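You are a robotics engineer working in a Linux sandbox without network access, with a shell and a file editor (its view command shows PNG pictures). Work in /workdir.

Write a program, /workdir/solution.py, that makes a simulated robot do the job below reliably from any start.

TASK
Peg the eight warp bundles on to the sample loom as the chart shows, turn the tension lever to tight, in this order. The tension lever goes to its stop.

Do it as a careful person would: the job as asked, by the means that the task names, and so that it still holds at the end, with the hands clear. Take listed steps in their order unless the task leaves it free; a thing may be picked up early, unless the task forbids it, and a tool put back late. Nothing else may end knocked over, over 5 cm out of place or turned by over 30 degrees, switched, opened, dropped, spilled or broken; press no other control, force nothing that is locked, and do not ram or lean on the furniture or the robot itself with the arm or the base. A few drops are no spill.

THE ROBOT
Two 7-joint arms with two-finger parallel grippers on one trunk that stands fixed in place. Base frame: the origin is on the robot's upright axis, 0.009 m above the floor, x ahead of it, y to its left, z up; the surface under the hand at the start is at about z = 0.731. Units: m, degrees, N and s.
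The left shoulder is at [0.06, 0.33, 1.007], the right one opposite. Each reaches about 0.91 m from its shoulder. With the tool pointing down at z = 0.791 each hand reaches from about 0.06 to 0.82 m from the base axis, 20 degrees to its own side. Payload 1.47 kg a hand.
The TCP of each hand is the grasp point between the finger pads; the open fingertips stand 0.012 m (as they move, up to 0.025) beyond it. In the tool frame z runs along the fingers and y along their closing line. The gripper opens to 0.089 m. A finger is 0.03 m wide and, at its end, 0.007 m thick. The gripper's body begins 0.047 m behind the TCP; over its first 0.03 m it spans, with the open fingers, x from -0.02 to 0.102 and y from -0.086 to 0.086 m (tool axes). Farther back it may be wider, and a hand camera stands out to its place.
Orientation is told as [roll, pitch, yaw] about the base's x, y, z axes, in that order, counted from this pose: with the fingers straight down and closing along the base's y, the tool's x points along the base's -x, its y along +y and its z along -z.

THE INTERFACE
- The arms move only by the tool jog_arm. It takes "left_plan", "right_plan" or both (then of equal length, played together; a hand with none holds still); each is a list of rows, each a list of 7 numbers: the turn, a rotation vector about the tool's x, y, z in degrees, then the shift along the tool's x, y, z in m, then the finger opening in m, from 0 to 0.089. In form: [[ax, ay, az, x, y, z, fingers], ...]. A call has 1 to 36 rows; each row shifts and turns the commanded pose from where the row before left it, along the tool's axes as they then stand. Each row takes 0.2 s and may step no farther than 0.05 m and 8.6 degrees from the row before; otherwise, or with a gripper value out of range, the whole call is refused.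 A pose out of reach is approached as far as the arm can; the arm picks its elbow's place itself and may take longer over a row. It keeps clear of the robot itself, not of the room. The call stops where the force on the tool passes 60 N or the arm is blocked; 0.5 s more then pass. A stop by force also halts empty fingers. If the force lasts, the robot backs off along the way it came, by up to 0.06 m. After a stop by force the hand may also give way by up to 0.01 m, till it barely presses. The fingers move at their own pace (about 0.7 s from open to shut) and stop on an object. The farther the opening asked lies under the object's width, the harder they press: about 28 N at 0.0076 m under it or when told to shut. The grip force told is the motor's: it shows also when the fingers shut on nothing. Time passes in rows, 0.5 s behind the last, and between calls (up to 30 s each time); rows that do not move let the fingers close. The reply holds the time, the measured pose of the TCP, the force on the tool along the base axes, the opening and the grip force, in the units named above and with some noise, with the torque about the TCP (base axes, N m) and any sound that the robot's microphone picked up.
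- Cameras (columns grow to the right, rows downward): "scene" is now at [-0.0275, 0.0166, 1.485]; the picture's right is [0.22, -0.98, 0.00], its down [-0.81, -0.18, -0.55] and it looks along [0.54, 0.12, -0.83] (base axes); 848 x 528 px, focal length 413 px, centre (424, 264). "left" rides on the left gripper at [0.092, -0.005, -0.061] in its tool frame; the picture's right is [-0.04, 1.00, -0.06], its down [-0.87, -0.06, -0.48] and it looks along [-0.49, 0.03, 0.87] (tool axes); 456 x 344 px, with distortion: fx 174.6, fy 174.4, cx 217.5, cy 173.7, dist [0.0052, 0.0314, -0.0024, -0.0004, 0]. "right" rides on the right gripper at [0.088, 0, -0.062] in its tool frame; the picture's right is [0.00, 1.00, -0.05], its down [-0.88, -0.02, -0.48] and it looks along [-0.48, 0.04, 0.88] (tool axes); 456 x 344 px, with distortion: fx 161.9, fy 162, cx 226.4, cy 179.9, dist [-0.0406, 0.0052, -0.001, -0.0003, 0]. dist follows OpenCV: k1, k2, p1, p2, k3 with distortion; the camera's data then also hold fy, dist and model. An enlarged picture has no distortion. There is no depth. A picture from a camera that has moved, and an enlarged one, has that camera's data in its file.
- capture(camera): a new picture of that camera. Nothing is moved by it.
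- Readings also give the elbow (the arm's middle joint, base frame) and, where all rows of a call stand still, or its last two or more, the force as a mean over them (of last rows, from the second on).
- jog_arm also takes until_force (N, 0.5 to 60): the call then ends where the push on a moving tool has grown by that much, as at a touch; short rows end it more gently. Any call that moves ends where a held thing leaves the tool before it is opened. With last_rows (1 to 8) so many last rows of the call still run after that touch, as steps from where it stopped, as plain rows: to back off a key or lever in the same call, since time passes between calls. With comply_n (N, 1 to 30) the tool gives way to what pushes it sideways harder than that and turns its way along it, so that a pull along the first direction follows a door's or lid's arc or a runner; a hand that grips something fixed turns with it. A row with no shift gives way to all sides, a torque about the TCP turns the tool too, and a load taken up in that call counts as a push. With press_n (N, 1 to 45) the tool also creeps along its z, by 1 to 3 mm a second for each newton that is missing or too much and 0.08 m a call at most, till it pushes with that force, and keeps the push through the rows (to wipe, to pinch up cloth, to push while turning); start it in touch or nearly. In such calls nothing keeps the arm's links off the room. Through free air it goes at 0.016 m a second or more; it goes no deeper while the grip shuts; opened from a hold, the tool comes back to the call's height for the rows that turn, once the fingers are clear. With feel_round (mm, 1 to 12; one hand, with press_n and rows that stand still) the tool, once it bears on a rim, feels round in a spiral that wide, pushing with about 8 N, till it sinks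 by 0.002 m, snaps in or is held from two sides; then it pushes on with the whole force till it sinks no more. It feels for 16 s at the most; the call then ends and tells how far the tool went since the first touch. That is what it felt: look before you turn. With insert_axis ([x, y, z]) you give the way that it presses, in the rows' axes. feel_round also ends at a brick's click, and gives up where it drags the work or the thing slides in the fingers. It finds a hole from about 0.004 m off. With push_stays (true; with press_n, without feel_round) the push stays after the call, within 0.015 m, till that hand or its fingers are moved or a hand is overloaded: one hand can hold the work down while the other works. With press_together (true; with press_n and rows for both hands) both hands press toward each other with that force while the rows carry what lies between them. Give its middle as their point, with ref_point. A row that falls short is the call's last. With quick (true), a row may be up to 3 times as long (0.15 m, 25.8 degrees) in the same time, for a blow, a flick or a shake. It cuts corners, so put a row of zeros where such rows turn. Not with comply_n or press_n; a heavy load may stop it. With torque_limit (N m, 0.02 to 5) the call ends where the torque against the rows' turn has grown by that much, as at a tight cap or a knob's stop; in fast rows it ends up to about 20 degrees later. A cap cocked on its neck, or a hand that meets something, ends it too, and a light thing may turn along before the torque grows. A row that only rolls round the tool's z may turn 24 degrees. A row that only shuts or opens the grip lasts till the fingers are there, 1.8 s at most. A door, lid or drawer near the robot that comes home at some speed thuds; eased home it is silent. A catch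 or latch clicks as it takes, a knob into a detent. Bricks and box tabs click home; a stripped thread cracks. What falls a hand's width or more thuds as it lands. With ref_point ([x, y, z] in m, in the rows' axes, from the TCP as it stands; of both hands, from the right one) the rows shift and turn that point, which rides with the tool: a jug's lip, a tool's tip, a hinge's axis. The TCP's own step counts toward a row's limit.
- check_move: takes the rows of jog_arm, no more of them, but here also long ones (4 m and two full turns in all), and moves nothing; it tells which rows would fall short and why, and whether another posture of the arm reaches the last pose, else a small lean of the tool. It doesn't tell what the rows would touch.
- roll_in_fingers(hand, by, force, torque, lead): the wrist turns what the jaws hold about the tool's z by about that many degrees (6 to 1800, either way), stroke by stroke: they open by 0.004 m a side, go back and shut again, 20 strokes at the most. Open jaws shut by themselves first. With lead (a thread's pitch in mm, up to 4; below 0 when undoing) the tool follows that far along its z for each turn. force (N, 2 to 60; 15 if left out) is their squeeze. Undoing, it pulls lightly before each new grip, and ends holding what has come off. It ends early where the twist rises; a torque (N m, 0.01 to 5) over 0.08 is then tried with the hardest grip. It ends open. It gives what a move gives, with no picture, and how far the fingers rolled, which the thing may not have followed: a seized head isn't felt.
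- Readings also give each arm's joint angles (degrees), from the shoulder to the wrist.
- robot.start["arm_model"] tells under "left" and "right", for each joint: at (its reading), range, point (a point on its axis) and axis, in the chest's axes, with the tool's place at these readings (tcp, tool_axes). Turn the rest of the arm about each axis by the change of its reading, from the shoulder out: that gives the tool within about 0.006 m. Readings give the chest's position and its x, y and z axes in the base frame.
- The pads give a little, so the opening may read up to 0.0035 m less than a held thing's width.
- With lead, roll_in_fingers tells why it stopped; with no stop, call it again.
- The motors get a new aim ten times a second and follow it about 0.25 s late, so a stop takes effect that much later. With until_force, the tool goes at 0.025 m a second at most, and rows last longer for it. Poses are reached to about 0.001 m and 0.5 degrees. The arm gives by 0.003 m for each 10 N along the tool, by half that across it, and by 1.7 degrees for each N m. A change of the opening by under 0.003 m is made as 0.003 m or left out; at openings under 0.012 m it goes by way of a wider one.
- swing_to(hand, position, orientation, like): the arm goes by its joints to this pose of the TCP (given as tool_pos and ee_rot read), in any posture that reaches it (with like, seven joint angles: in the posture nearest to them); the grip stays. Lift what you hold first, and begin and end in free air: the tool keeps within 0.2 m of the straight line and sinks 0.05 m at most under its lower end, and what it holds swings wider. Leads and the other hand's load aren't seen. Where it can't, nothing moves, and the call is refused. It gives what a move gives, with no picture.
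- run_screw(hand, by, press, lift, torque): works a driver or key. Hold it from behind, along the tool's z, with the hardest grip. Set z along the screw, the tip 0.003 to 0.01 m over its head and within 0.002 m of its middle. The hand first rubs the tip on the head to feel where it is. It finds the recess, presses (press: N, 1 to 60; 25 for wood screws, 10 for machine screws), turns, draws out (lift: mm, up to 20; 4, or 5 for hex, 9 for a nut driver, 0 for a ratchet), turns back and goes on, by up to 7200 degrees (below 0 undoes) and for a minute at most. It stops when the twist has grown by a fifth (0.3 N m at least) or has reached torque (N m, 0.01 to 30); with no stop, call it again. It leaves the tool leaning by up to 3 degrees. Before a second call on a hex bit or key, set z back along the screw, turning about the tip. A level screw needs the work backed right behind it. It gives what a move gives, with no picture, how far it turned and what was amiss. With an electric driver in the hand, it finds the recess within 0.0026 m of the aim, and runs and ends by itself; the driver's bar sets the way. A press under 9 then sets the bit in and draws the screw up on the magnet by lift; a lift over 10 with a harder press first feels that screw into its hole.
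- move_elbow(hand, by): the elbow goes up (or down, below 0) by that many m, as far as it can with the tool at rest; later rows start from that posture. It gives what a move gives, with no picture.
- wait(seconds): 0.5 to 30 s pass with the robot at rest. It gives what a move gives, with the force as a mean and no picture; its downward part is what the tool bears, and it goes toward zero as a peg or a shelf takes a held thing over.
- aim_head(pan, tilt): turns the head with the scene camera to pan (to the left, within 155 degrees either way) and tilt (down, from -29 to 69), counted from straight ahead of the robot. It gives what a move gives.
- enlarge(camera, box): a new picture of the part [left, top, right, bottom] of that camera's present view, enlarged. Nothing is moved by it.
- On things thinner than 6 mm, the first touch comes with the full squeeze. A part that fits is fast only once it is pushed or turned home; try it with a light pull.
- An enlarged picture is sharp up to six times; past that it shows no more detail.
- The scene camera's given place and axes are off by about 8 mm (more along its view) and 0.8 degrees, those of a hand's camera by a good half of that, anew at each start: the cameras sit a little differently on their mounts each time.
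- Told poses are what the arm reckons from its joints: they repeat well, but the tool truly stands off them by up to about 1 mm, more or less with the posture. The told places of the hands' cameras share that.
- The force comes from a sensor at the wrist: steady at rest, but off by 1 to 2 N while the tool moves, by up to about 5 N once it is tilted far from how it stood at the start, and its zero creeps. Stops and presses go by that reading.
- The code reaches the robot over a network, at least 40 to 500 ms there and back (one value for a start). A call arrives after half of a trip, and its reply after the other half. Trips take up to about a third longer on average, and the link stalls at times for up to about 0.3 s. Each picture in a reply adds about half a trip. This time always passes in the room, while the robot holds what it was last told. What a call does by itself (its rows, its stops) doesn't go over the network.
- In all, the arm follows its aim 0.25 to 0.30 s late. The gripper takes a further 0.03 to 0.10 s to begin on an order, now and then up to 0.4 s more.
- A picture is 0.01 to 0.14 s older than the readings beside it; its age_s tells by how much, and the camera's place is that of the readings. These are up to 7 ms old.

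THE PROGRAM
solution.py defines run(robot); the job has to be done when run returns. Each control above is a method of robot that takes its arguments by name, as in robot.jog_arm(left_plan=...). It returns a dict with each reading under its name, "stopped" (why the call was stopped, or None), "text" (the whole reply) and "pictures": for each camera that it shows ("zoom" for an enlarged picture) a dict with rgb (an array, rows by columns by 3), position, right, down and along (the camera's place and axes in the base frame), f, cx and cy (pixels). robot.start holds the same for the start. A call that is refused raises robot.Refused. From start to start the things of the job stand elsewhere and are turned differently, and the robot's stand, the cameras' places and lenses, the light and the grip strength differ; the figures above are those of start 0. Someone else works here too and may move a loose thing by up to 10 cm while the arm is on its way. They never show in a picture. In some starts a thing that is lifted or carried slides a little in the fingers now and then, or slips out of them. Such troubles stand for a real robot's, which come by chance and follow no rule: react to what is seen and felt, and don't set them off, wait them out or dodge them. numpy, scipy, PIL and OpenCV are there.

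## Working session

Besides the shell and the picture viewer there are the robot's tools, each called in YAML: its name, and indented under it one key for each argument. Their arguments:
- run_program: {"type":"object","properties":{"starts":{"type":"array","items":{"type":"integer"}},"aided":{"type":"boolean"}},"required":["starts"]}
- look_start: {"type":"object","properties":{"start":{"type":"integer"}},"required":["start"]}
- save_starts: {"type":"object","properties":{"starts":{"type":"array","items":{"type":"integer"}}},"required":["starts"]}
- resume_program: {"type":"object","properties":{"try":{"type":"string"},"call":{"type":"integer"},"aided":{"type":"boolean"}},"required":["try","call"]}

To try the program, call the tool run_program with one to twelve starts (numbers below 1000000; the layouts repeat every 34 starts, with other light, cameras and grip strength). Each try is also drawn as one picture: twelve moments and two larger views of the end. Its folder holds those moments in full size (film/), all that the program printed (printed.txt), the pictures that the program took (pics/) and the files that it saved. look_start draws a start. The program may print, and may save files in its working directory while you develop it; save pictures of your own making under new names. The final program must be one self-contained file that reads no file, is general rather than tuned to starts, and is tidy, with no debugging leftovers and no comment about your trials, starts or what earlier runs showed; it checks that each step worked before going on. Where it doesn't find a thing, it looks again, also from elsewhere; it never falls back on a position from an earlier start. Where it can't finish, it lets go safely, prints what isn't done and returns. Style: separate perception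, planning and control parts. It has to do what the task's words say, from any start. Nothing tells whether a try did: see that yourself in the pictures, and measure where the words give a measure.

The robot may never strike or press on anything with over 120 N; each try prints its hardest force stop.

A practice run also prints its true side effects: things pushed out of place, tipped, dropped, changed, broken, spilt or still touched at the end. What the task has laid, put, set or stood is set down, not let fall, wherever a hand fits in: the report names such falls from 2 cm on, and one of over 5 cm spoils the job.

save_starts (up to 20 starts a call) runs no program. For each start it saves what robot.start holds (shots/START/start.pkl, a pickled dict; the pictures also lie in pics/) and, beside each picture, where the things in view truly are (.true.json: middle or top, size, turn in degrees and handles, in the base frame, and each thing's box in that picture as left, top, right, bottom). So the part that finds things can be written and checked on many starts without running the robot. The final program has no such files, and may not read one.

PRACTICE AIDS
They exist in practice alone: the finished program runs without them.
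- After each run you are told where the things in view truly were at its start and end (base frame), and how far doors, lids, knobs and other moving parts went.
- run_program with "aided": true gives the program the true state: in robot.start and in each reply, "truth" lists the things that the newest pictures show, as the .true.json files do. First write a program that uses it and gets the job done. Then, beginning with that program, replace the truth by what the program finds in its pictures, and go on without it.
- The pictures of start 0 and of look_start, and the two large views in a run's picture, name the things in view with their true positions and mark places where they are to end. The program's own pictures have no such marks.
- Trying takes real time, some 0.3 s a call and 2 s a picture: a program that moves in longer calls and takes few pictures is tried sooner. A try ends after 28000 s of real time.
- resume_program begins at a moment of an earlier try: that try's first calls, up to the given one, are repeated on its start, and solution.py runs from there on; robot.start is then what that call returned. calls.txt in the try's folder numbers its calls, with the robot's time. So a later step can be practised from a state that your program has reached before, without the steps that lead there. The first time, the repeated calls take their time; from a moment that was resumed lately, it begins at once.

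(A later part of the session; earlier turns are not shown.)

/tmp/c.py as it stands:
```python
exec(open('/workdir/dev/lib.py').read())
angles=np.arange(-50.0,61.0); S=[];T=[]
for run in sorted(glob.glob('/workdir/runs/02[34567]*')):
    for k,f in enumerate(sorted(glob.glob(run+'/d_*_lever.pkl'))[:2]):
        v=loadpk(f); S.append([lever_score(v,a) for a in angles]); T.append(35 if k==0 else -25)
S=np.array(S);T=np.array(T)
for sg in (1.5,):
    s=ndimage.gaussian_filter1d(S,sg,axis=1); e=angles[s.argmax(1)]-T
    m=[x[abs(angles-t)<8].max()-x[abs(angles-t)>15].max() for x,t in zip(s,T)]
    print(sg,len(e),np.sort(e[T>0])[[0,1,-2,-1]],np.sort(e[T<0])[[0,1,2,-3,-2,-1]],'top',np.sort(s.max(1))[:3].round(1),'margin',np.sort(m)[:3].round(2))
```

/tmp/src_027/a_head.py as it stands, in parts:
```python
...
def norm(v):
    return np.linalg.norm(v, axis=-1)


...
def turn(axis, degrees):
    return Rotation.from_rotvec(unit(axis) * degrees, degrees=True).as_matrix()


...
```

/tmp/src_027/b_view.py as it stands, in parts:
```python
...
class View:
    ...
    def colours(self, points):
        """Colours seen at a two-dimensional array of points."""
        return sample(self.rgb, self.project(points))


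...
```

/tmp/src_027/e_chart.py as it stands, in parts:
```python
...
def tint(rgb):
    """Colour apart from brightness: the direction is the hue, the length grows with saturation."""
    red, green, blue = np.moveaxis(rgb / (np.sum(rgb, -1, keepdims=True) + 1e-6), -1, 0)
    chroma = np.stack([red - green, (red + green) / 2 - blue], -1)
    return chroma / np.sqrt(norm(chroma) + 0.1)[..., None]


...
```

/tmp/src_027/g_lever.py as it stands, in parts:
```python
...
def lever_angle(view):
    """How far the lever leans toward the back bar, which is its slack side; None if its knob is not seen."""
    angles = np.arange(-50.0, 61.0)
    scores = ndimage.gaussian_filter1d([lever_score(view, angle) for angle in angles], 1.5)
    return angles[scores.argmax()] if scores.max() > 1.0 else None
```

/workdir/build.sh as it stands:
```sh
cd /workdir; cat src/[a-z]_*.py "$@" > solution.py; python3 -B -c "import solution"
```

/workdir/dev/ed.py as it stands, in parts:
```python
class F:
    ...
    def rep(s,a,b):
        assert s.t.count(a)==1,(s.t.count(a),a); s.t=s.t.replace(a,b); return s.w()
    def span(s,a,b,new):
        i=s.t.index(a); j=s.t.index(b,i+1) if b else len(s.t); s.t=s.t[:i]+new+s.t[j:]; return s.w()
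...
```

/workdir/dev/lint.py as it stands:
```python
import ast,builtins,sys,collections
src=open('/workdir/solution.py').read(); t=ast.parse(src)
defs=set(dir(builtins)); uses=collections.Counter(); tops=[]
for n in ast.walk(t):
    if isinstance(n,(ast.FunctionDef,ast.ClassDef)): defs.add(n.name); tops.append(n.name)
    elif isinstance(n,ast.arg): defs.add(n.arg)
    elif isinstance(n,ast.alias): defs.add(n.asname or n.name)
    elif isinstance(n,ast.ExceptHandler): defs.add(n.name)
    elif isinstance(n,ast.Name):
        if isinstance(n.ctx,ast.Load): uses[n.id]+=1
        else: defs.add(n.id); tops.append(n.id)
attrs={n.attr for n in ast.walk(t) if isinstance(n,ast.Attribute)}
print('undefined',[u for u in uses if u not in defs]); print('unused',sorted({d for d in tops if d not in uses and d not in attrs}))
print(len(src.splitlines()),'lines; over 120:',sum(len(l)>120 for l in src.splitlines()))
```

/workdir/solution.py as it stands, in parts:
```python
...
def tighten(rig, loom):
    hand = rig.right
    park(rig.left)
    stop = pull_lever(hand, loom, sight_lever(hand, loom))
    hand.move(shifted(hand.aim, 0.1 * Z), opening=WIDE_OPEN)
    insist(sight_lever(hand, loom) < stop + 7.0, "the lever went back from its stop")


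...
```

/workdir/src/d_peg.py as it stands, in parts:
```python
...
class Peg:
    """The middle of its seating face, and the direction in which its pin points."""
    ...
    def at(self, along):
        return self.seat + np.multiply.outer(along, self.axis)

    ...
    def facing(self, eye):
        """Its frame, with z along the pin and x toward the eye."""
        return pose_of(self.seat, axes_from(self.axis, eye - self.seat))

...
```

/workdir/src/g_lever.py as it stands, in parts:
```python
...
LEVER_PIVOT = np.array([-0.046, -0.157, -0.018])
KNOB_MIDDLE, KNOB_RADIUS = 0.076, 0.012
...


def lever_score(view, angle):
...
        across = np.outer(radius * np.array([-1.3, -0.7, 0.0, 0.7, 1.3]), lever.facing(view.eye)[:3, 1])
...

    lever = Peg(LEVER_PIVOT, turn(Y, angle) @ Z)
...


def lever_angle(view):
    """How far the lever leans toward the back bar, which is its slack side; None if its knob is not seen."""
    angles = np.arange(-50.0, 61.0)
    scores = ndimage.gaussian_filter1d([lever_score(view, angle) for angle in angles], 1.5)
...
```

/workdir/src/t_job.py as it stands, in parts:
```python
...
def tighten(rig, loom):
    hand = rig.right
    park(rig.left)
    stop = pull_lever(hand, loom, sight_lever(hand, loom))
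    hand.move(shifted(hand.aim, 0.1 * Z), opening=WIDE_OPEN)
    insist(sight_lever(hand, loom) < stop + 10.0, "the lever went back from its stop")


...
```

```bash
cd /workdir; cat > /tmp/e.py <<'E'
exec(open('dev/ed.py').read())
F('g').span('def lever_score','def lever_angle','''def lever_score(view, angle):
    """How much the picture shows an even, reddish knob on a paler, wooden stem at this angle."""
    def stretch(middle, half_length, radius):
        """Its tints, its shades, and the shades to either side of it."""
        across = np.outer(radius * np.array([-1.3, -0.7, 0.0, 0.7, 1.3]), lever.facing(view.eye)[:3, 1])
        rgb = view.colours(lever.at(middle + np.linspace(-half_length, half_length, 9))[:, None] + across)
        return 10.0 * tint(rgb[:, 1:-1]), np.sqrt(rgb[:, 1:-1]), np.sqrt(rgb[:, [0, -1]])

    lever = Peg(LEVER_PIVOT, turn(Y, angle) @ Z)
    knob_tints, knob, by_knob = stretch(KNOB_MIDDLE, 0.011, KNOB_RADIUS)
    stem_tints, stem, by_stem = stretch(STEM_MIDDLE, 0.015, STEM_RADIUS)
    shade = np.median(knob, (0, 1))
    outline = np.minimum(norm(by_knob - shade), 3.0).mean() + np.minimum(norm(by_stem - stem[:, [0, -1]]), 2.0).mean()
    patchiness = norm(knob - shade).mean() + norm(stem_tints - stem_tints[0].mean(0)).mean()
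    colouring = np.minimum(knob_tints[..., 0], 2.5).mean() + np.minimum(stem_tints[..., 1], 2.5).mean()
    return outline + colouring + np.clip(stem[:, 1] - shade, -1.0, 2.0).mean() - 2.0 * patchiness


''')
F('g').rep('KNOB_MIDDLE, KNOB_RADIUS = 0.076, 0.012\n','KNOB_MIDDLE, KNOB_RADIUS = 0.076, 0.012\nSTEM_MIDDLE, STEM_RADIUS = 0.035, 0.0055\n')
F('g').rep('scores.max() > 1.0','scores.max() > 2.0')
F('t').rep('< stop + 7.0','< stop + 10.0')
E
python3 /tmp/e.py; cat dev/ed.py; cat src/g_lever.py | tail -12; grep -n "STEM_" src/*.py | grep -v g_lever; sed -i 's/for sg in (1.5,3,4,5,6,8)/for sg in (1.5,)/' /tmp/c.py; python3 /tmp/c.py
```

```text
class F:
    def __init__(s,n):
        import glob; s.p=glob.glob(f'/workdir/src/{n}_*.py')[0] if len(n)==1 else n; s.t=open(s.p).read()
    def rep(s,a,b):
        assert s.t.count(a)==1,(s.t.count(a),a); s.t=s.t.replace(a,b); return s.w()
    def span(s,a,b,new):
        i=s.t.index(a); j=s.t.index(b,i+1) if b else len(s.t); s.t=s.t[:i]+new+s.t[j:]; return s.w()
    def w(s): open(s.p,'w').write(s.t); return s
    patchiness = norm(knob - shade).mean() + norm(stem_tints - stem_tints[0].mean(0)).mean()
    colouring = np.minimum(knob_tints[..., 0], 2.5).mean() + np.minimum(stem_tints[..., 1], 2.5).mean()
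    return outline + colouring + np.clip(stem[:, 1] - shade, -1.0, 2.0).mean() - 2.0 * patchiness


def lever_angle(view):
    """How far the lever leans toward the back bar, which is its slack side; None if its knob is not seen."""
    angles = np.arange(-50.0, 61.0)
    scores = ndimage.gaussian_filter1d([lever_score(view, angle) for angle in angles], 1.5)
    return angles[scores.argmax()] if scores.max() > 2.0 else None


1.5 71 [-2. -2.  1.  3.] [-1.  0.  0.  2.  2.  2.] top [4.2 4.5 4.8] margin [2.15 2.78 2.82]
```

```bash
cd /workdir; cat src/p_rig.py
```

```text
# ======================================================================================
# Control: moving and looking
# ======================================================================================

WIDE_OPEN = 0.089
MOST_ROWS = 36
ARM_GIVE = np.array([0.00015, 0.00015, 0.0003])   # per newton, with the fingers down
SWING_ROWS = 5                     # as long as one swing of a peg on its cord
CLEAR_SIGHT = turn(Y, -19.0) @ Z   # in tool axes: where the hand camera sees past the fingers


class Trouble(Exception):
    """A step did not work."""


def insist(condition, complaint):
    if not condition:
        raise Trouble(complaint)


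def attempt(action, *arguments):
    """Whether the action worked; if not, the reason is printed."""
    try:
        action(*arguments)
    except Trouble as trouble:
        print(f"Setback: {trouble}.")
        return False
    return True


def pace(rows, steady):
    """The share of a move that is done after each of at least so many rows.

    A steady move speeds up and slows down over one swing of a hanging peg, and so leaves it at rest.
    """
    count = int(rows) + 1
    speeds = np.convolve(np.ones(count + -count % SWING_ROWS), np.ones(SWING_ROWS)) if steady else np.ones(count)
    return np.cumsum(speeds) / speeds.sum()


class Hand:
    """One arm with its gripper and camera."""

    def __init__(self, rig, name):
        self.rig, self.name = rig, name
        self.side = 1.0 if name == "left" else -1.0
        start = rig.robot.start
        chest = pose_of(start["chest position"], np.array(start["chest axes"]).T)
        self.kinematics = Kinematics(start["arm_model"][name], chest)
        self.lens = start["pictures"][name]
        self.told_mount = inverse(self.pose) @ camera_pose(self.lens)
        self.correction, self.gains = np.eye(4), np.ones(3)
        self.aim = self.pose
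        self.opening = min(self.width, WIDE_OPEN)
        self.held = None

    def reading(self, name):
        return np.array(self.rig.readings[f"{self.name}_{name}"], float)

    @property
    def pose(self):
        axes = Rotation.from_euler("xyz", self.reading("ee_rot"), degrees=True).as_matrix() @ FINGERS_DOWN
        return pose_of(self.reading("tool_pos"), axes)

    @property
    def width(self):
        return float(self.reading("gripper_width"))

    @property
    def force(self):
        return self.reading("force")

    @property
    def has_peg(self):
        """Whether the fingers are shut on a peg, across it or from end to end."""
        return bool(self.held) and self.opening == 0.0 and (0.012 < self.width < 0.0178 or 0.040 < self.width < 0.051)

    @property
    def joints(self):
        return self.reading("joint angles")

    @property
    def mount(self):
        return self.told_mount @ self.correction

    @property
    def other(self):
        return self.rig.right if self is self.rig.left else self.rig.left

    def move(self, *poses, opening=None, **options):
        if opening is not None:
            self.opening = opening
        return self.rig.move({self: poses}, **options)

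    def grip(self, opening):
        return self.move(self.aim, opening=opening)

    def let_go(self, opening):
        self.held = None
        self.grip(opening)

    def swing(self, goal):
        """Go briskly through free air, and end with the elbow up. Returns whether the goal was reached."""
        joints, angles = self.kinematics.elbow_up(goal), roll_pitch_yaw(goal[:3, :3] @ FINGERS_DOWN.T)
        if joints is None:
            return False
        try:
            reply = self.rig.call("swing_to", hand=self.name, position=goal[:3, 3].tolist(),
                                  orientation=angles.tolist(), like=joints.tolist())
        except Trouble:
            return self.carry(goal)
        self.aim = goal
        return self.arrived(reply)

    def carry(self, goal):
        """Go steadily, with the wrist on a straight line and the tool turning the way round that the joints allow."""
        first, last, to_wrist = self.joints, self.kinematics.elbow_up(goal), pose_of(self.kinematics.wrist)
        insist(last is not None, f"the {self.name} hand cannot reach {np.round(goal[:3, 3], 2)}")

        def axes(share):
            return self.kinematics.forward(first + share * (last - first))[0][:3, :3]

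        def on_way(share):
            rest = blend(*ends, share)
            return pose_of(rest[:3, 3], axes(share) @ rest[:3, :3]) @ inverse(to_wrist)

        ends = [pose_of((pose @ to_wrist)[:3, 3], axes(share).T @ pose[:3, :3]) for share, pose in enumerate((self.aim, goal))]
        tenths = [inverse(on_way(k / 10)) @ on_way(k / 10 + 0.1) for k in range(10)]
        rows = 10 * max(max(norm(way[:3, 3]) / 0.04, norm(rotvec(way[:3, :3])) / 7.5) for way in tenths)
        return self.move(*map(on_way, pace(rows, steady=True)))

    def feel_toward(self, goal, step, free_force, most):
        """Go toward the goal in single short steps till the load passes the most; returns whether it did."""
        origin = self.aim
        for share in pace(norm(goal[:3, 3] - origin[:3, 3]) / step, steady=False):
            self.move(blend(origin, goal, share), loaded=True)
            if norm(self.force - free_force) > most:
                return True
        return False

    def relax(self, free_force):
        """Give way till the tool bears next to no load."""
        for _ in range(5):
            load = self.force - free_force
            if norm(load) < 3.5:
                break
            self.move(shifted(self.aim, load * ARM_GIVE), loaded=True)

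    def close_in(self, free_force):
        """Close the fingers bit by bit till they meet something, giving way if they wedge it against the ground."""
        self.relax(free_force)
        while self.opening > 0.016 and self.width < self.opening + 0.0012:
            self.move(self.aim, opening=self.opening - 0.004, loaded=True)
            self.relax(free_force)

    def arrived(self, reply, loaded=False):
        """Whether the tool is where it was sent. Later moves go on from where it is.

        Under load the arm gives: it then stands off its aim without having failed, and keeps that aim.
        """
        if loaded and not reply["stopped"]:
            return True
        there, self.aim = self.is_at(self.aim), self.pose
        return there and not reply["stopped"]

    def is_at(self, goal):
        off = inverse(goal) @ self.pose
        return norm(off[:3, 3]) < 0.008 and norm(rotvec(off[:3, :3])) < 4.0

    def bearing(self, target):
        return heading(target - self.kinematics.shoulder)

    def viewpoint(self, target, distance, yaw, tilt=0.0, toward=0.0):
        """The tool pose that shows the target from this distance, looking down but for a tilt toward a heading."""
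        axes = turn(turn(Z, toward) @ Y, -tilt) @ turn(Z, yaw) @ turn(Y, 19.0) @ FINGERS_DOWN
        return pose_of(target - axes @ (self.mount[:3, 3] + distance * CLEAR_SIGHT), axes)

    def box_round(self, points):
        """The part of the camera's own picture that holds these points."""
        lens = self.lens
        local = apply(inverse(self.pose @ self.mount), np.reshape(points, (-1, 3)))
        flat = np.clip(local[:, :2] / np.maximum(local[:, 2:], 1e-3), -1.7, 1.7)
        squared = np.minimum(norm(flat) ** 2, 2.0)[:, None]
        k1, k2 = lens.get("dist", [0.0, 0.0])[:2]
        pixels = lens["f"] * flat * (1 + k1 * squared + k2 * squared ** 2) + [lens["cx"], lens["cy"]]
        size = np.array(lens["rgb"].shape[1::-1])
        low = np.clip(pixels.min(0), 0, size - 40)
        return np.r_[low, np.clip(pixels.max(0), low + 40, size)]

    def enlarge(self, box):
        picture = self.rig.call("enlarge", camera=self.name, box=[int(round(b)) for b in box])["pictures"]["zoom"]
        view = view_of(picture)
        return view.seen_from(view.pose @ self.correction)

    def look(self, points, margin=0.0):
        """An enlarged picture of these points and a margin round them."""
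        around = np.reshape(points, (-1, 1, 3)) + margin * np.vstack([np.eye(3), -np.eye(3)])
        return self.enlarge(self.box_round(around))

    def look_sharply(self, points):
        """A picture of these points, put together from enlargements of its quarters."""
        left, top, right, bottom = box = self.box_round(points)
        x, y = (left + right) / 2, (top + bottom) / 2
        return stitch(self.enlarge(box), [self.enlarge([a, c, b, d]) for a, b in ((left, x + 2), (x - 2, right))
                                          for c, d in ((top, y + 2), (y - 2, bottom))])


class Rig:
    """The robot with its two hands and its latest readings."""

    def __init__(self, robot):
        self.robot = robot
        self.readings, self.clicks = robot.start, 0
        self.left, self.right = self.hands = Hand(self, "left"), Hand(self, "right")

    def call(self, control, **arguments):
        try:
            reply = getattr(self.robot, control)(**arguments)
        except self.robot.Refused as refusal:
            raise Trouble(f"{control} was refused: {refusal}") from refusal
        if "left_tool_pos" in reply:
            self.readings = reply
        self.clicks += any(line.startswith("heard") and ("snap" in line or "click" in line)
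                           for line in reply["text"].splitlines())
        return reply

    def wait(self, seconds):
        return self.call("wait", seconds=seconds)

    def move(self, paths, step=0.045, swivel=8.0, steady=False, loaded=False, **options):
        """Take the hands through their poses together, in rows of at most this step and swivel.

        Returns whether all arrived.
        """
        tracks = {hand: [hand.aim] for hand in paths}
        for goals in zip(*paths.values()):
            legs = [(track, track[-1], goal) for track, goal in zip(tracks.values(), goals)]
            ways = [inverse(origin) @ goal for _, origin, goal in legs]
            rows = max(max(norm(way[:3, 3]) / step, norm(rotvec(way[:3, :3])) / swivel) for way in ways)
            for track, origin, goal in legs:
                track += [blend(origin, goal, share) for share in pace(rows, steady)]
        for first in range(0, len(next(iter(tracks.values()))) - 1, MOST_ROWS):
            plans = {}
            for hand, track in tracks.items():
                part = track[first:first + MOST_ROWS + 1]
                ways = [inverse(a) @ b for a, b in zip(part, part[1:])]
                plans[f"{hand.name}_plan"] = [np.r_[rotvec(w[:3, :3]), w[:3, 3], hand.opening].tolist() for w in ways]
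            reply = self.call("jog_arm", **plans, **options)
            for hand, track in tracks.items():
                hand.aim = track[:first + MOST_ROWS + 1][-1]
            if not all([hand.arrived(reply, loaded) for hand in tracks]):
                return False
        return True
```

```bash
cd /workdir; cat dev/fake.py dev/e_choice.py; sh build.sh dev/trace.py; python3 dev/lint.py | tail -5
```

```text
exec(open('/workdir/dev/lib.py').read())
class FakeRobot:
    class Refused(Exception): pass
    def __init__(s,start): s.start=start
def fake(run,upto=None,strung=(),files=None):
    """A Table that has seen the first two surveys (or the given files) of this run."""
    s=int(run.split('start')[1]); p=f'/workdir/shots/{s}/start.pkl'
    rig=Rig(FakeRobot(pickle.load(open(p if os.path.exists(p) else '/workdir/shots/0/start.pkl','rb'))))
    nums,corr=pickle.load(open(glob.glob(f'/workdir/runs/{run}/d_*_loom.pkl')[0],'rb'))
    loom=Loom.from_numbers(nums); t=Table(rig,loom,None,set(strung)); t.vs=[]
    fs=sorted(glob.glob(f'/workdir/runs/{run}/d_*_survey.pkl'))
    g=globals(); g['park']=lambda h:None
    def see(f,key):
        view,pegs,pal,_=loadpk(f); t.palette=pal; t.vs.append(view)
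        t.look_out=lambda *a:(view,[Peg(*p) for p in pegs]); t.survey(key)
    for k,f in enumerate(fs[:2]): see(f,LOOKOUTS[k])
    if files:
        t.sightings={}; t.vs=[]
        for k,n in enumerate(files): see(f'/workdir/runs/{run}/d_{n:04d}_survey.pkl',LOOKOUTS[k])
    return t
def kind(g): return '-' if g is None else ('CORD' if not g.peg else 'END' if g.opening>0.04 else 'head' if g.opening<0.03 else 'HEAD')+f' {g.cost:.1f}'
exec(open('/workdir/dev/fake.py').read())
for run in sys.argv[1:]:
    t0=time.time(); t=fake(run)
    print(run,' | '.join(f"{b.lane}: "+','.join([kind(g) for g in gs]+([kind(t.best_on_cord(b))] if all(g is None or g.cost>3 for g in gs) else [])) for b in t.bundles for gs in [[t.best_on_peg(p) for p in b.pegs]]),round(time.time()-t0))
undefined []
unused ['OUT', 'TROUBLES', '_', '__init__']
2259 lines; over 120: 40
```

```bash
cd /workdir; (timeout 500 python3 dev/e_choice.py 027_start34 027_start46 027_start48 027_start45 > /tmp/o1 2>&1 &  timeout 500 python3 dev/e_choice.py 027_start13 027_start37 027_start39 027_start49 > /tmp/o2 2>&1; wait); cat /tmp/o1 /tmp/o2; cat src/n_grasp.py | sed -n 1,175p
```

```text
027_start34 6: -,-,CORD 4.2 | 5: -,head 0.2 | 3: head 0.3,END 2.1 | 1: END 1.7,END 5.4 | 7: head 0.2,HEAD 2.4 | 2: END 1.7,HEAD 4.5 | 4: HEAD 4.1,-,CORD 7.4 | 0: HEAD 1.8,head 4.9 26
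027_start46 1: head 2.8,HEAD 3.6 | 3: HEAD 2.8,head 0.2 | 5: head 0.2,head 0.2 | 6: head 5.1,-,CORD 4.1 | 2: END 1.8,END 1.7 | 0: head 0.3,head 1.3 | 4: END 1.5 | 7: head 0.2,HEAD 1.4 | 3: head 1.4 25
027_start48 1: head 0.3,head 0.3 | 6: head 1.3,END 2.1 | 3: HEAD 1.2,- | 5: HEAD 3.5,END 5.0,CORD 4.4 | 2: HEAD 1.9,head 0.2 | 7: HEAD 0.7,HEAD 4.5 | 0: head 0.2,END 5.8 | 4: END 2.1,HEAD 0.8 25
027_start45 6: END 1.8,head 1.5 | 3: -,head 0.2 | 5: END 5.2,-,CORD 4.5 | 1: END 7.2,head 3.5,CORD 3.5 | 7: HEAD 0.6,head 0.3 | 4: HEAD 2.3,head 0.2 | 2: END 6.3,head 6.9,CORD 5.4 | 0: -,head 0.2 26
027_start13 6: END 1.7,HEAD 6.3 | 3: HEAD 2.8,head 1.0 | 1: END 2.4,head 3.8 | 5: HEAD 2.6,head 2.1 | 7: head 0.2,head 2.7 | 2: head 0.2,END 4.3 | 4: HEAD 1.9,head 0.3 | 0: END 1.8 22
027_start37 1: head 0.3,head 0.2 | 5: END 1.6,HEAD 1.5 | 6: -,head 0.2 | 3: -,-,CORD 4.6 | 4: HEAD 2.4,head 1.9 | 0: head 0.1,END 2.0 | 7: END 1.5,HEAD 0.8 | 2: END 1.9,head 0.3 24
027_start39 1: head 0.7,HEAD 0.5 | 5: head 0.3,HEAD 0.4 | 6: HEAD 3.2,HEAD 1.8 | 3: -,END 6.9,CORD 3.5 | 0: head 0.2,HEAD 1.8 | 7: head 0.3,head 0.3 | 2: head 0.8 | 4: HEAD 0.9,head 0.3 22
027_start49 1: head 0.3,head 0.2 | 3: head 0.5,- | 5: head 0.1,head 2.6 | 6: HEAD 1.8,head 3.9 | 0: head 0.3,head 0.3 | 4: HEAD 3.8,head 1.4 | 2: -,HEAD 0.4 | 7: END 1.6,- 23
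# ======================================================================================
# Planning: taking a bundle off the table (all in the loom's frame)
# ======================================================================================

FINGERTIP = 0.0245
APPROACH = 0.09
RADDLE = 0.115
BENCH_END = 0.66   # to the left, where the room's wall is

# From x, to x, from y, to y, top.
LOOM_FLOORS = ((-0.067, 0.270, -0.150, 0.150, -0.065), (-0.067, 0.060, -0.205, -0.150, -0.065))
LOOM_BARS = ((-0.067, 0.016, -0.138, 0.138, 0.0), (0.212, 0.255, -0.138, 0.138, 0.0),
             (RADDLE - 0.007, RADDLE + 0.007, -0.128, 0.128, 0.022))
LEVER_ROOM = (-0.066, 0.020, -0.173, -0.138, 0.065)


@dataclass
class Grasp:
    """A pinch on a peg or, without a peg, on a cord."""
    pose: np.ndarray
    opening: float
    peg: Peg | None
    cost: float

    @property
    def place(self):
        return self.peg.at(HEAD_MIDDLE) if self.peg else apply(self.pose, FINGERTIP * Z)

    def is_like(self, other):
        return norm(self.place - other.place) < 0.02 and abs(self.pose[:3, 1] @ other.pose[:3, 1]) > 0.7


def block(x0, x1, y0, y1, top):
    x, y, _ = np.moveaxis(PLAN, -1, 0)
    return np.where((x > x0) & (x < x1) & (y > y0) & (y < y1), top, TABLE)


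def ground_heights(boards):
    """The height of what a bundle may lie on, for each cell of PLAN."""
    walls = np.interp(PLAN[..., 0], [0.025, 0.07, 0.16, 0.195], [0.008, -0.03, -0.03, 0.008])
    layers = [block(*floor) for floor in LOOM_FLOORS] + [block(-0.067, 0.27, y, y + 0.012, walls) for y in (-0.139, 0.127)]
    for frame, half in boards:
        inset = half - np.abs(apply(inverse(frame), PLAN)[..., :2])
        layers.append(TABLE + (inset.min(-1) > 0.0) * np.where(inset[..., 0] < 0.029, 0.021, 0.006))
    return np.max(layers, 0).astype(np.float32)


def obstacle_heights(loom, pale, strung):
    """The height of the bars, the lever, the strung lanes and what stands at the back, for each cell of PLAN."""
    behind = ndimage.distance_transform_edt(np.maximum.accumulate(grown(pale, 0.02), 0)) * CELL
    layers = [block(*part) for part in (*LOOM_BARS, LEVER_ROOM)] + [TABLE + np.clip(4.0 * (behind - 0.018), 0.0, 0.3)]
    for _, y, _ in loom.local(loom.holes[APRON, list(strung)]):
        layers.append(block(-PEG_RADIUS, loom.span + PEG_RADIUS, y - PEG_RADIUS, y + PEG_RADIUS, -HEAD_END))
    return np.max(layers, 0).astype(np.float32)


def open_ground(pale, cords):
    """The cells of PLAN beside the loom that are clear of the things at the back and of these cords."""
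    taken = (ground_heights([]) > TABLE + 0.001) | np.maximum.accumulate(pale, 0)
    taken[cells(cords)] = True
    return (block(-0.095, 0.3, -0.62, 0.62, 0.0) == 0.0) & ~grown(taken, 0.006)


def settled(peg, eye, ground):
    """The peg, moved along the line of sight to a height at which it can lie on this ground."""
    middle = peg.at(HEAD_MIDDLE)
    floors = ground[cells(peg.at(HEAD_FOOT - 0.003) + 0.003 * np.array([X, -X, Y, -Y]))] + PEG_RADIUS
    floor = floors[np.abs(floors + 0.001 - middle[2]).argmin()]
    height = floor if middle[2] < floor + 0.007 else middle[2]
    return peg.moved(pose_of((middle - eye) * (height - middle[2]) / (middle[2] - eye[2])))


def draped(bundle, eye, ground):
    """The bundle's cord, moved along the lines of sight to where it hangs from its pegs and from the ground's edges."""
    def on_sight(heights):
        return eye + (bundle.cord - eye) * ((heights - eye[2]) / (LYING - eye[2]))[..., None]

    levels = np.arange(0.012, TABLE, -CELL / 2)[:, None]
    is_under = levels <= cv2.erode(ground, disc(3))[cells(on_sight(levels))] + CORD_RADIUS + CELL / 4
    props = np.where(bundle.shows, levels[is_under.argmax(0), 0], TABLE + CORD_RADIUS)
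    for peg in bundle.pegs:
        props[norm(bundle.cord - peg.at(BAND)).argmin()] = peg.at(BAND)[2]
    way = CORD_STEP * np.arange(len(props))
    return on_sight(np.max(props - np.interp(np.abs(way - way[:, None]), [0.0, 0.02, 0.1], [0.0, 0.005, 0.08]), 1))


def runs_through_loom(bundle):
    x, y, _ = bundle.cord[bundle.shows].T
    return np.sum((np.abs(y) < 0.135) & (x > -0.06) & (x < 0.255)) > 2


def finger_reach(opening):
    """How far beyond the TCP the fingertips end when they close on a thing from this opening."""
    return FINGERTIP - 1.6 * (opening - 0.012) ** 2


def gripper_points(opening):
    """Points, in tool axes, on the ends of the fingers as they close and on the rest of the hand."""
    half, both = opening / 2, np.array([[-1.0], [1.0]])
    ends = [lattice(np.linspace(-0.015, 0.015, 7), (both * (half + np.array(ys))).ravel(), [finger_reach(opening) - back])
            for ys, back in (([-0.004, 0.0, 0.007], 0.0), ([0.014], 0.008))]
    outline = ((0.014, 0.0), (0.014, -0.015), (0.02, -0.022), (0.027, -0.029), (0.039, -0.033), (0.051, -0.037),
               (0.051, -0.06))
    rest = [lattice([-0.018, 0.0, 0.018], both.ravel() * min(half + y, 0.075), [z]) for y, z in outline]
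    rest += [lattice(np.linspace(-0.02, 0.102, 9), np.linspace(-0.052, 0.052, 8), [-0.047]),
             lattice([-0.04], np.linspace(-0.045, 0.045, 7), [-0.077]),
             lattice([-0.045, 0.03, 0.11], [-0.055, 0.055], [-0.1, -0.15, -0.25])]
    return [np.vstack([part.reshape(-1, 3) for part in parts]) for parts in (ends, rest)]


class Terrain:
    """What the gripper has to keep clear of."""

    def __init__(self, heights, pegs, cords):
        heights, gives_way = heights.copy(), 0.002
        np.maximum.at(heights, cells(cords[:, None] + CELL * np.array([X, -X, Y, -Y])), cords[:, 2:] + CORD_RADIUS / 2)
        for peg, along in itertools.product(pegs, np.arange(HEAD_END, PIN_TIP - gives_way, CELL / 2)):
            radius = PEG_RADIUS if along < 0.0 else PIN_RADIUS
            across = np.linspace(-1.0, 1.0, 35) * (radius - gives_way)
            np.maximum.at(heights, cells(peg.at(along) + np.outer(across, unit(np.cross(peg.axis, Z)))),
                          peg.at(along)[2] + np.sqrt(radius ** 2 - across ** 2))
        self.heights, *self.with_margins = (cv2.dilate(heights, disc(margin / CELL)) for margin in (0.001, 0.003, 0.008))

    def gaps(self, poses, opening, ample=False):
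        """How far the ends of the fingers, and how far the rest of the hand, could sink from each of these poses."""
        poses, (narrow, wide) = np.reshape(poses, (-1, 4, 4)), self.with_margins
        margins = ((narrow, 0.0015), (wide, 0.007)) if ample else ((self.heights, 0.0015), (narrow, 0.0015))
        for points, (heights, margin) in zip(gripper_points(opening), margins):
            placed = points @ poses[:, :3, :3].transpose(0, 2, 1) + poses[:, None, :3, 3]
            yield np.min(placed[..., 2] - heights[cells(placed)], 1) - margin

    def clearance(self, poses, opening, ample=False):
        return np.minimum(*self.gaps(poses, opening, ample))


class Pinches:
    """Poses that have the fingers, leaning in many ways, astride each of some targets as deep as there is room."""

    def __init__(self, targets, directions, yaws, opening, terrain):
        self.target, flip, yaw, pitch, roll = lattice(range(len(targets)), [0, 180], yaws, [0, -10, 10, -20, 20, -32, 32],
                                                      [0, -7, 7, -14, 14]).reshape(-1, 5).T
        angles = np.column_stack([np.broadcast_to(directions, len(targets))[self.target] + flip + yaw, pitch, roll])
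        self.opening, self.poses = opening, np.tile(np.eye(4), (len(angles), 1, 1))
        self.poses[:, :3, :3] = Rotation.from_euler("ZYX", angles, degrees=True).as_matrix() @ FINGERS_DOWN
        self.poses[:, :3, 3] = targets[self.target] - (finger_reach(opening) - 0.01) * self.poses[:, :3, 2]
        self.poses[:, 2, 3] -= np.minimum(terrain.clearance(self.poses, opening), 0.0)
        are_cramped = [gap < -0.002 for gap in terrain.gaps(self.poses, opening, ample=True)]
        self.costs = np.dot([0.7, 1.5], are_cramped) + (yaw / 35.0) ** 2 + (pitch / 50.0) ** 2 + (roll / 22.0) ** 2

    def locate(self, points):
        """For each pose and point: its distance from the middle along and across the pads, and from the fingertips."""
        x, y, z = np.moveaxis((points - self.poses[:, None, :3, 3]) @ self.poses[:, :3, :3], -1, 0)
        return np.abs(x), np.abs(y), finger_reach(self.opening) - z

    def count_swept(self, points, beyond=0.0, margin=0.001):
        """For each pose, how many of these points the fingers pass over until they are this far from the middle."""
        along, across, _ = self.locate(points[cKDTree(self.poses[:, :2, 3]).query(points[:, :2])[0] < 0.04])
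        return np.sum((along < 0.015 + margin) & (across >= beyond) & (across < self.opening / 2 + 0.005 + margin), 1)

    def grasps(self, peg, hold, costs):
        """Those that get enough of a hold, which goes from 0 to 1."""
        costs = self.costs + 5.0 * (1.0 - hold) ** 2 + costs
        return [Grasp(self.poses[k], self.opening, peg, costs[k]) for k in np.flatnonzero(hold > 0.2)]


def head_grasps(peg, terrain, others, opening):
    """Ways to pinch the peg across its head."""
    level = unit(np.cross(peg.axis, Z))
    along, aside = lattice([-0.038, -0.035, -0.031, -0.027, -0.022, -0.016, -0.01], [0.0, -0.003, 0.003]).reshape(-1, 2).T
    pinches = Pinches(peg.at(along) + np.outer(aside, level), heading(peg.axis), [0, -15, 15, -30, 30], opening, terrain)
    flanks = peg.at(np.arange(HEAD_END, 0.0, 0.002)) + PEG_RADIUS * np.array([[level], [-level]])
    off, across, _ = pinches.locate(flanks.reshape(-1, 3))
    play = np.minimum(opening / 2 - np.max(across * (off < 0.016), 1), 0.005)
    off, _, depth = pinches.locate(peg.at(np.arange(HEAD_END + 0.002, HEAD_FOOT, 0.001)))
    hold = np.mean((off < 0.014) * np.clip((depth - 0.0005) / 0.006, 0.0, 1.0), 1) * (play > 0.0015)
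```

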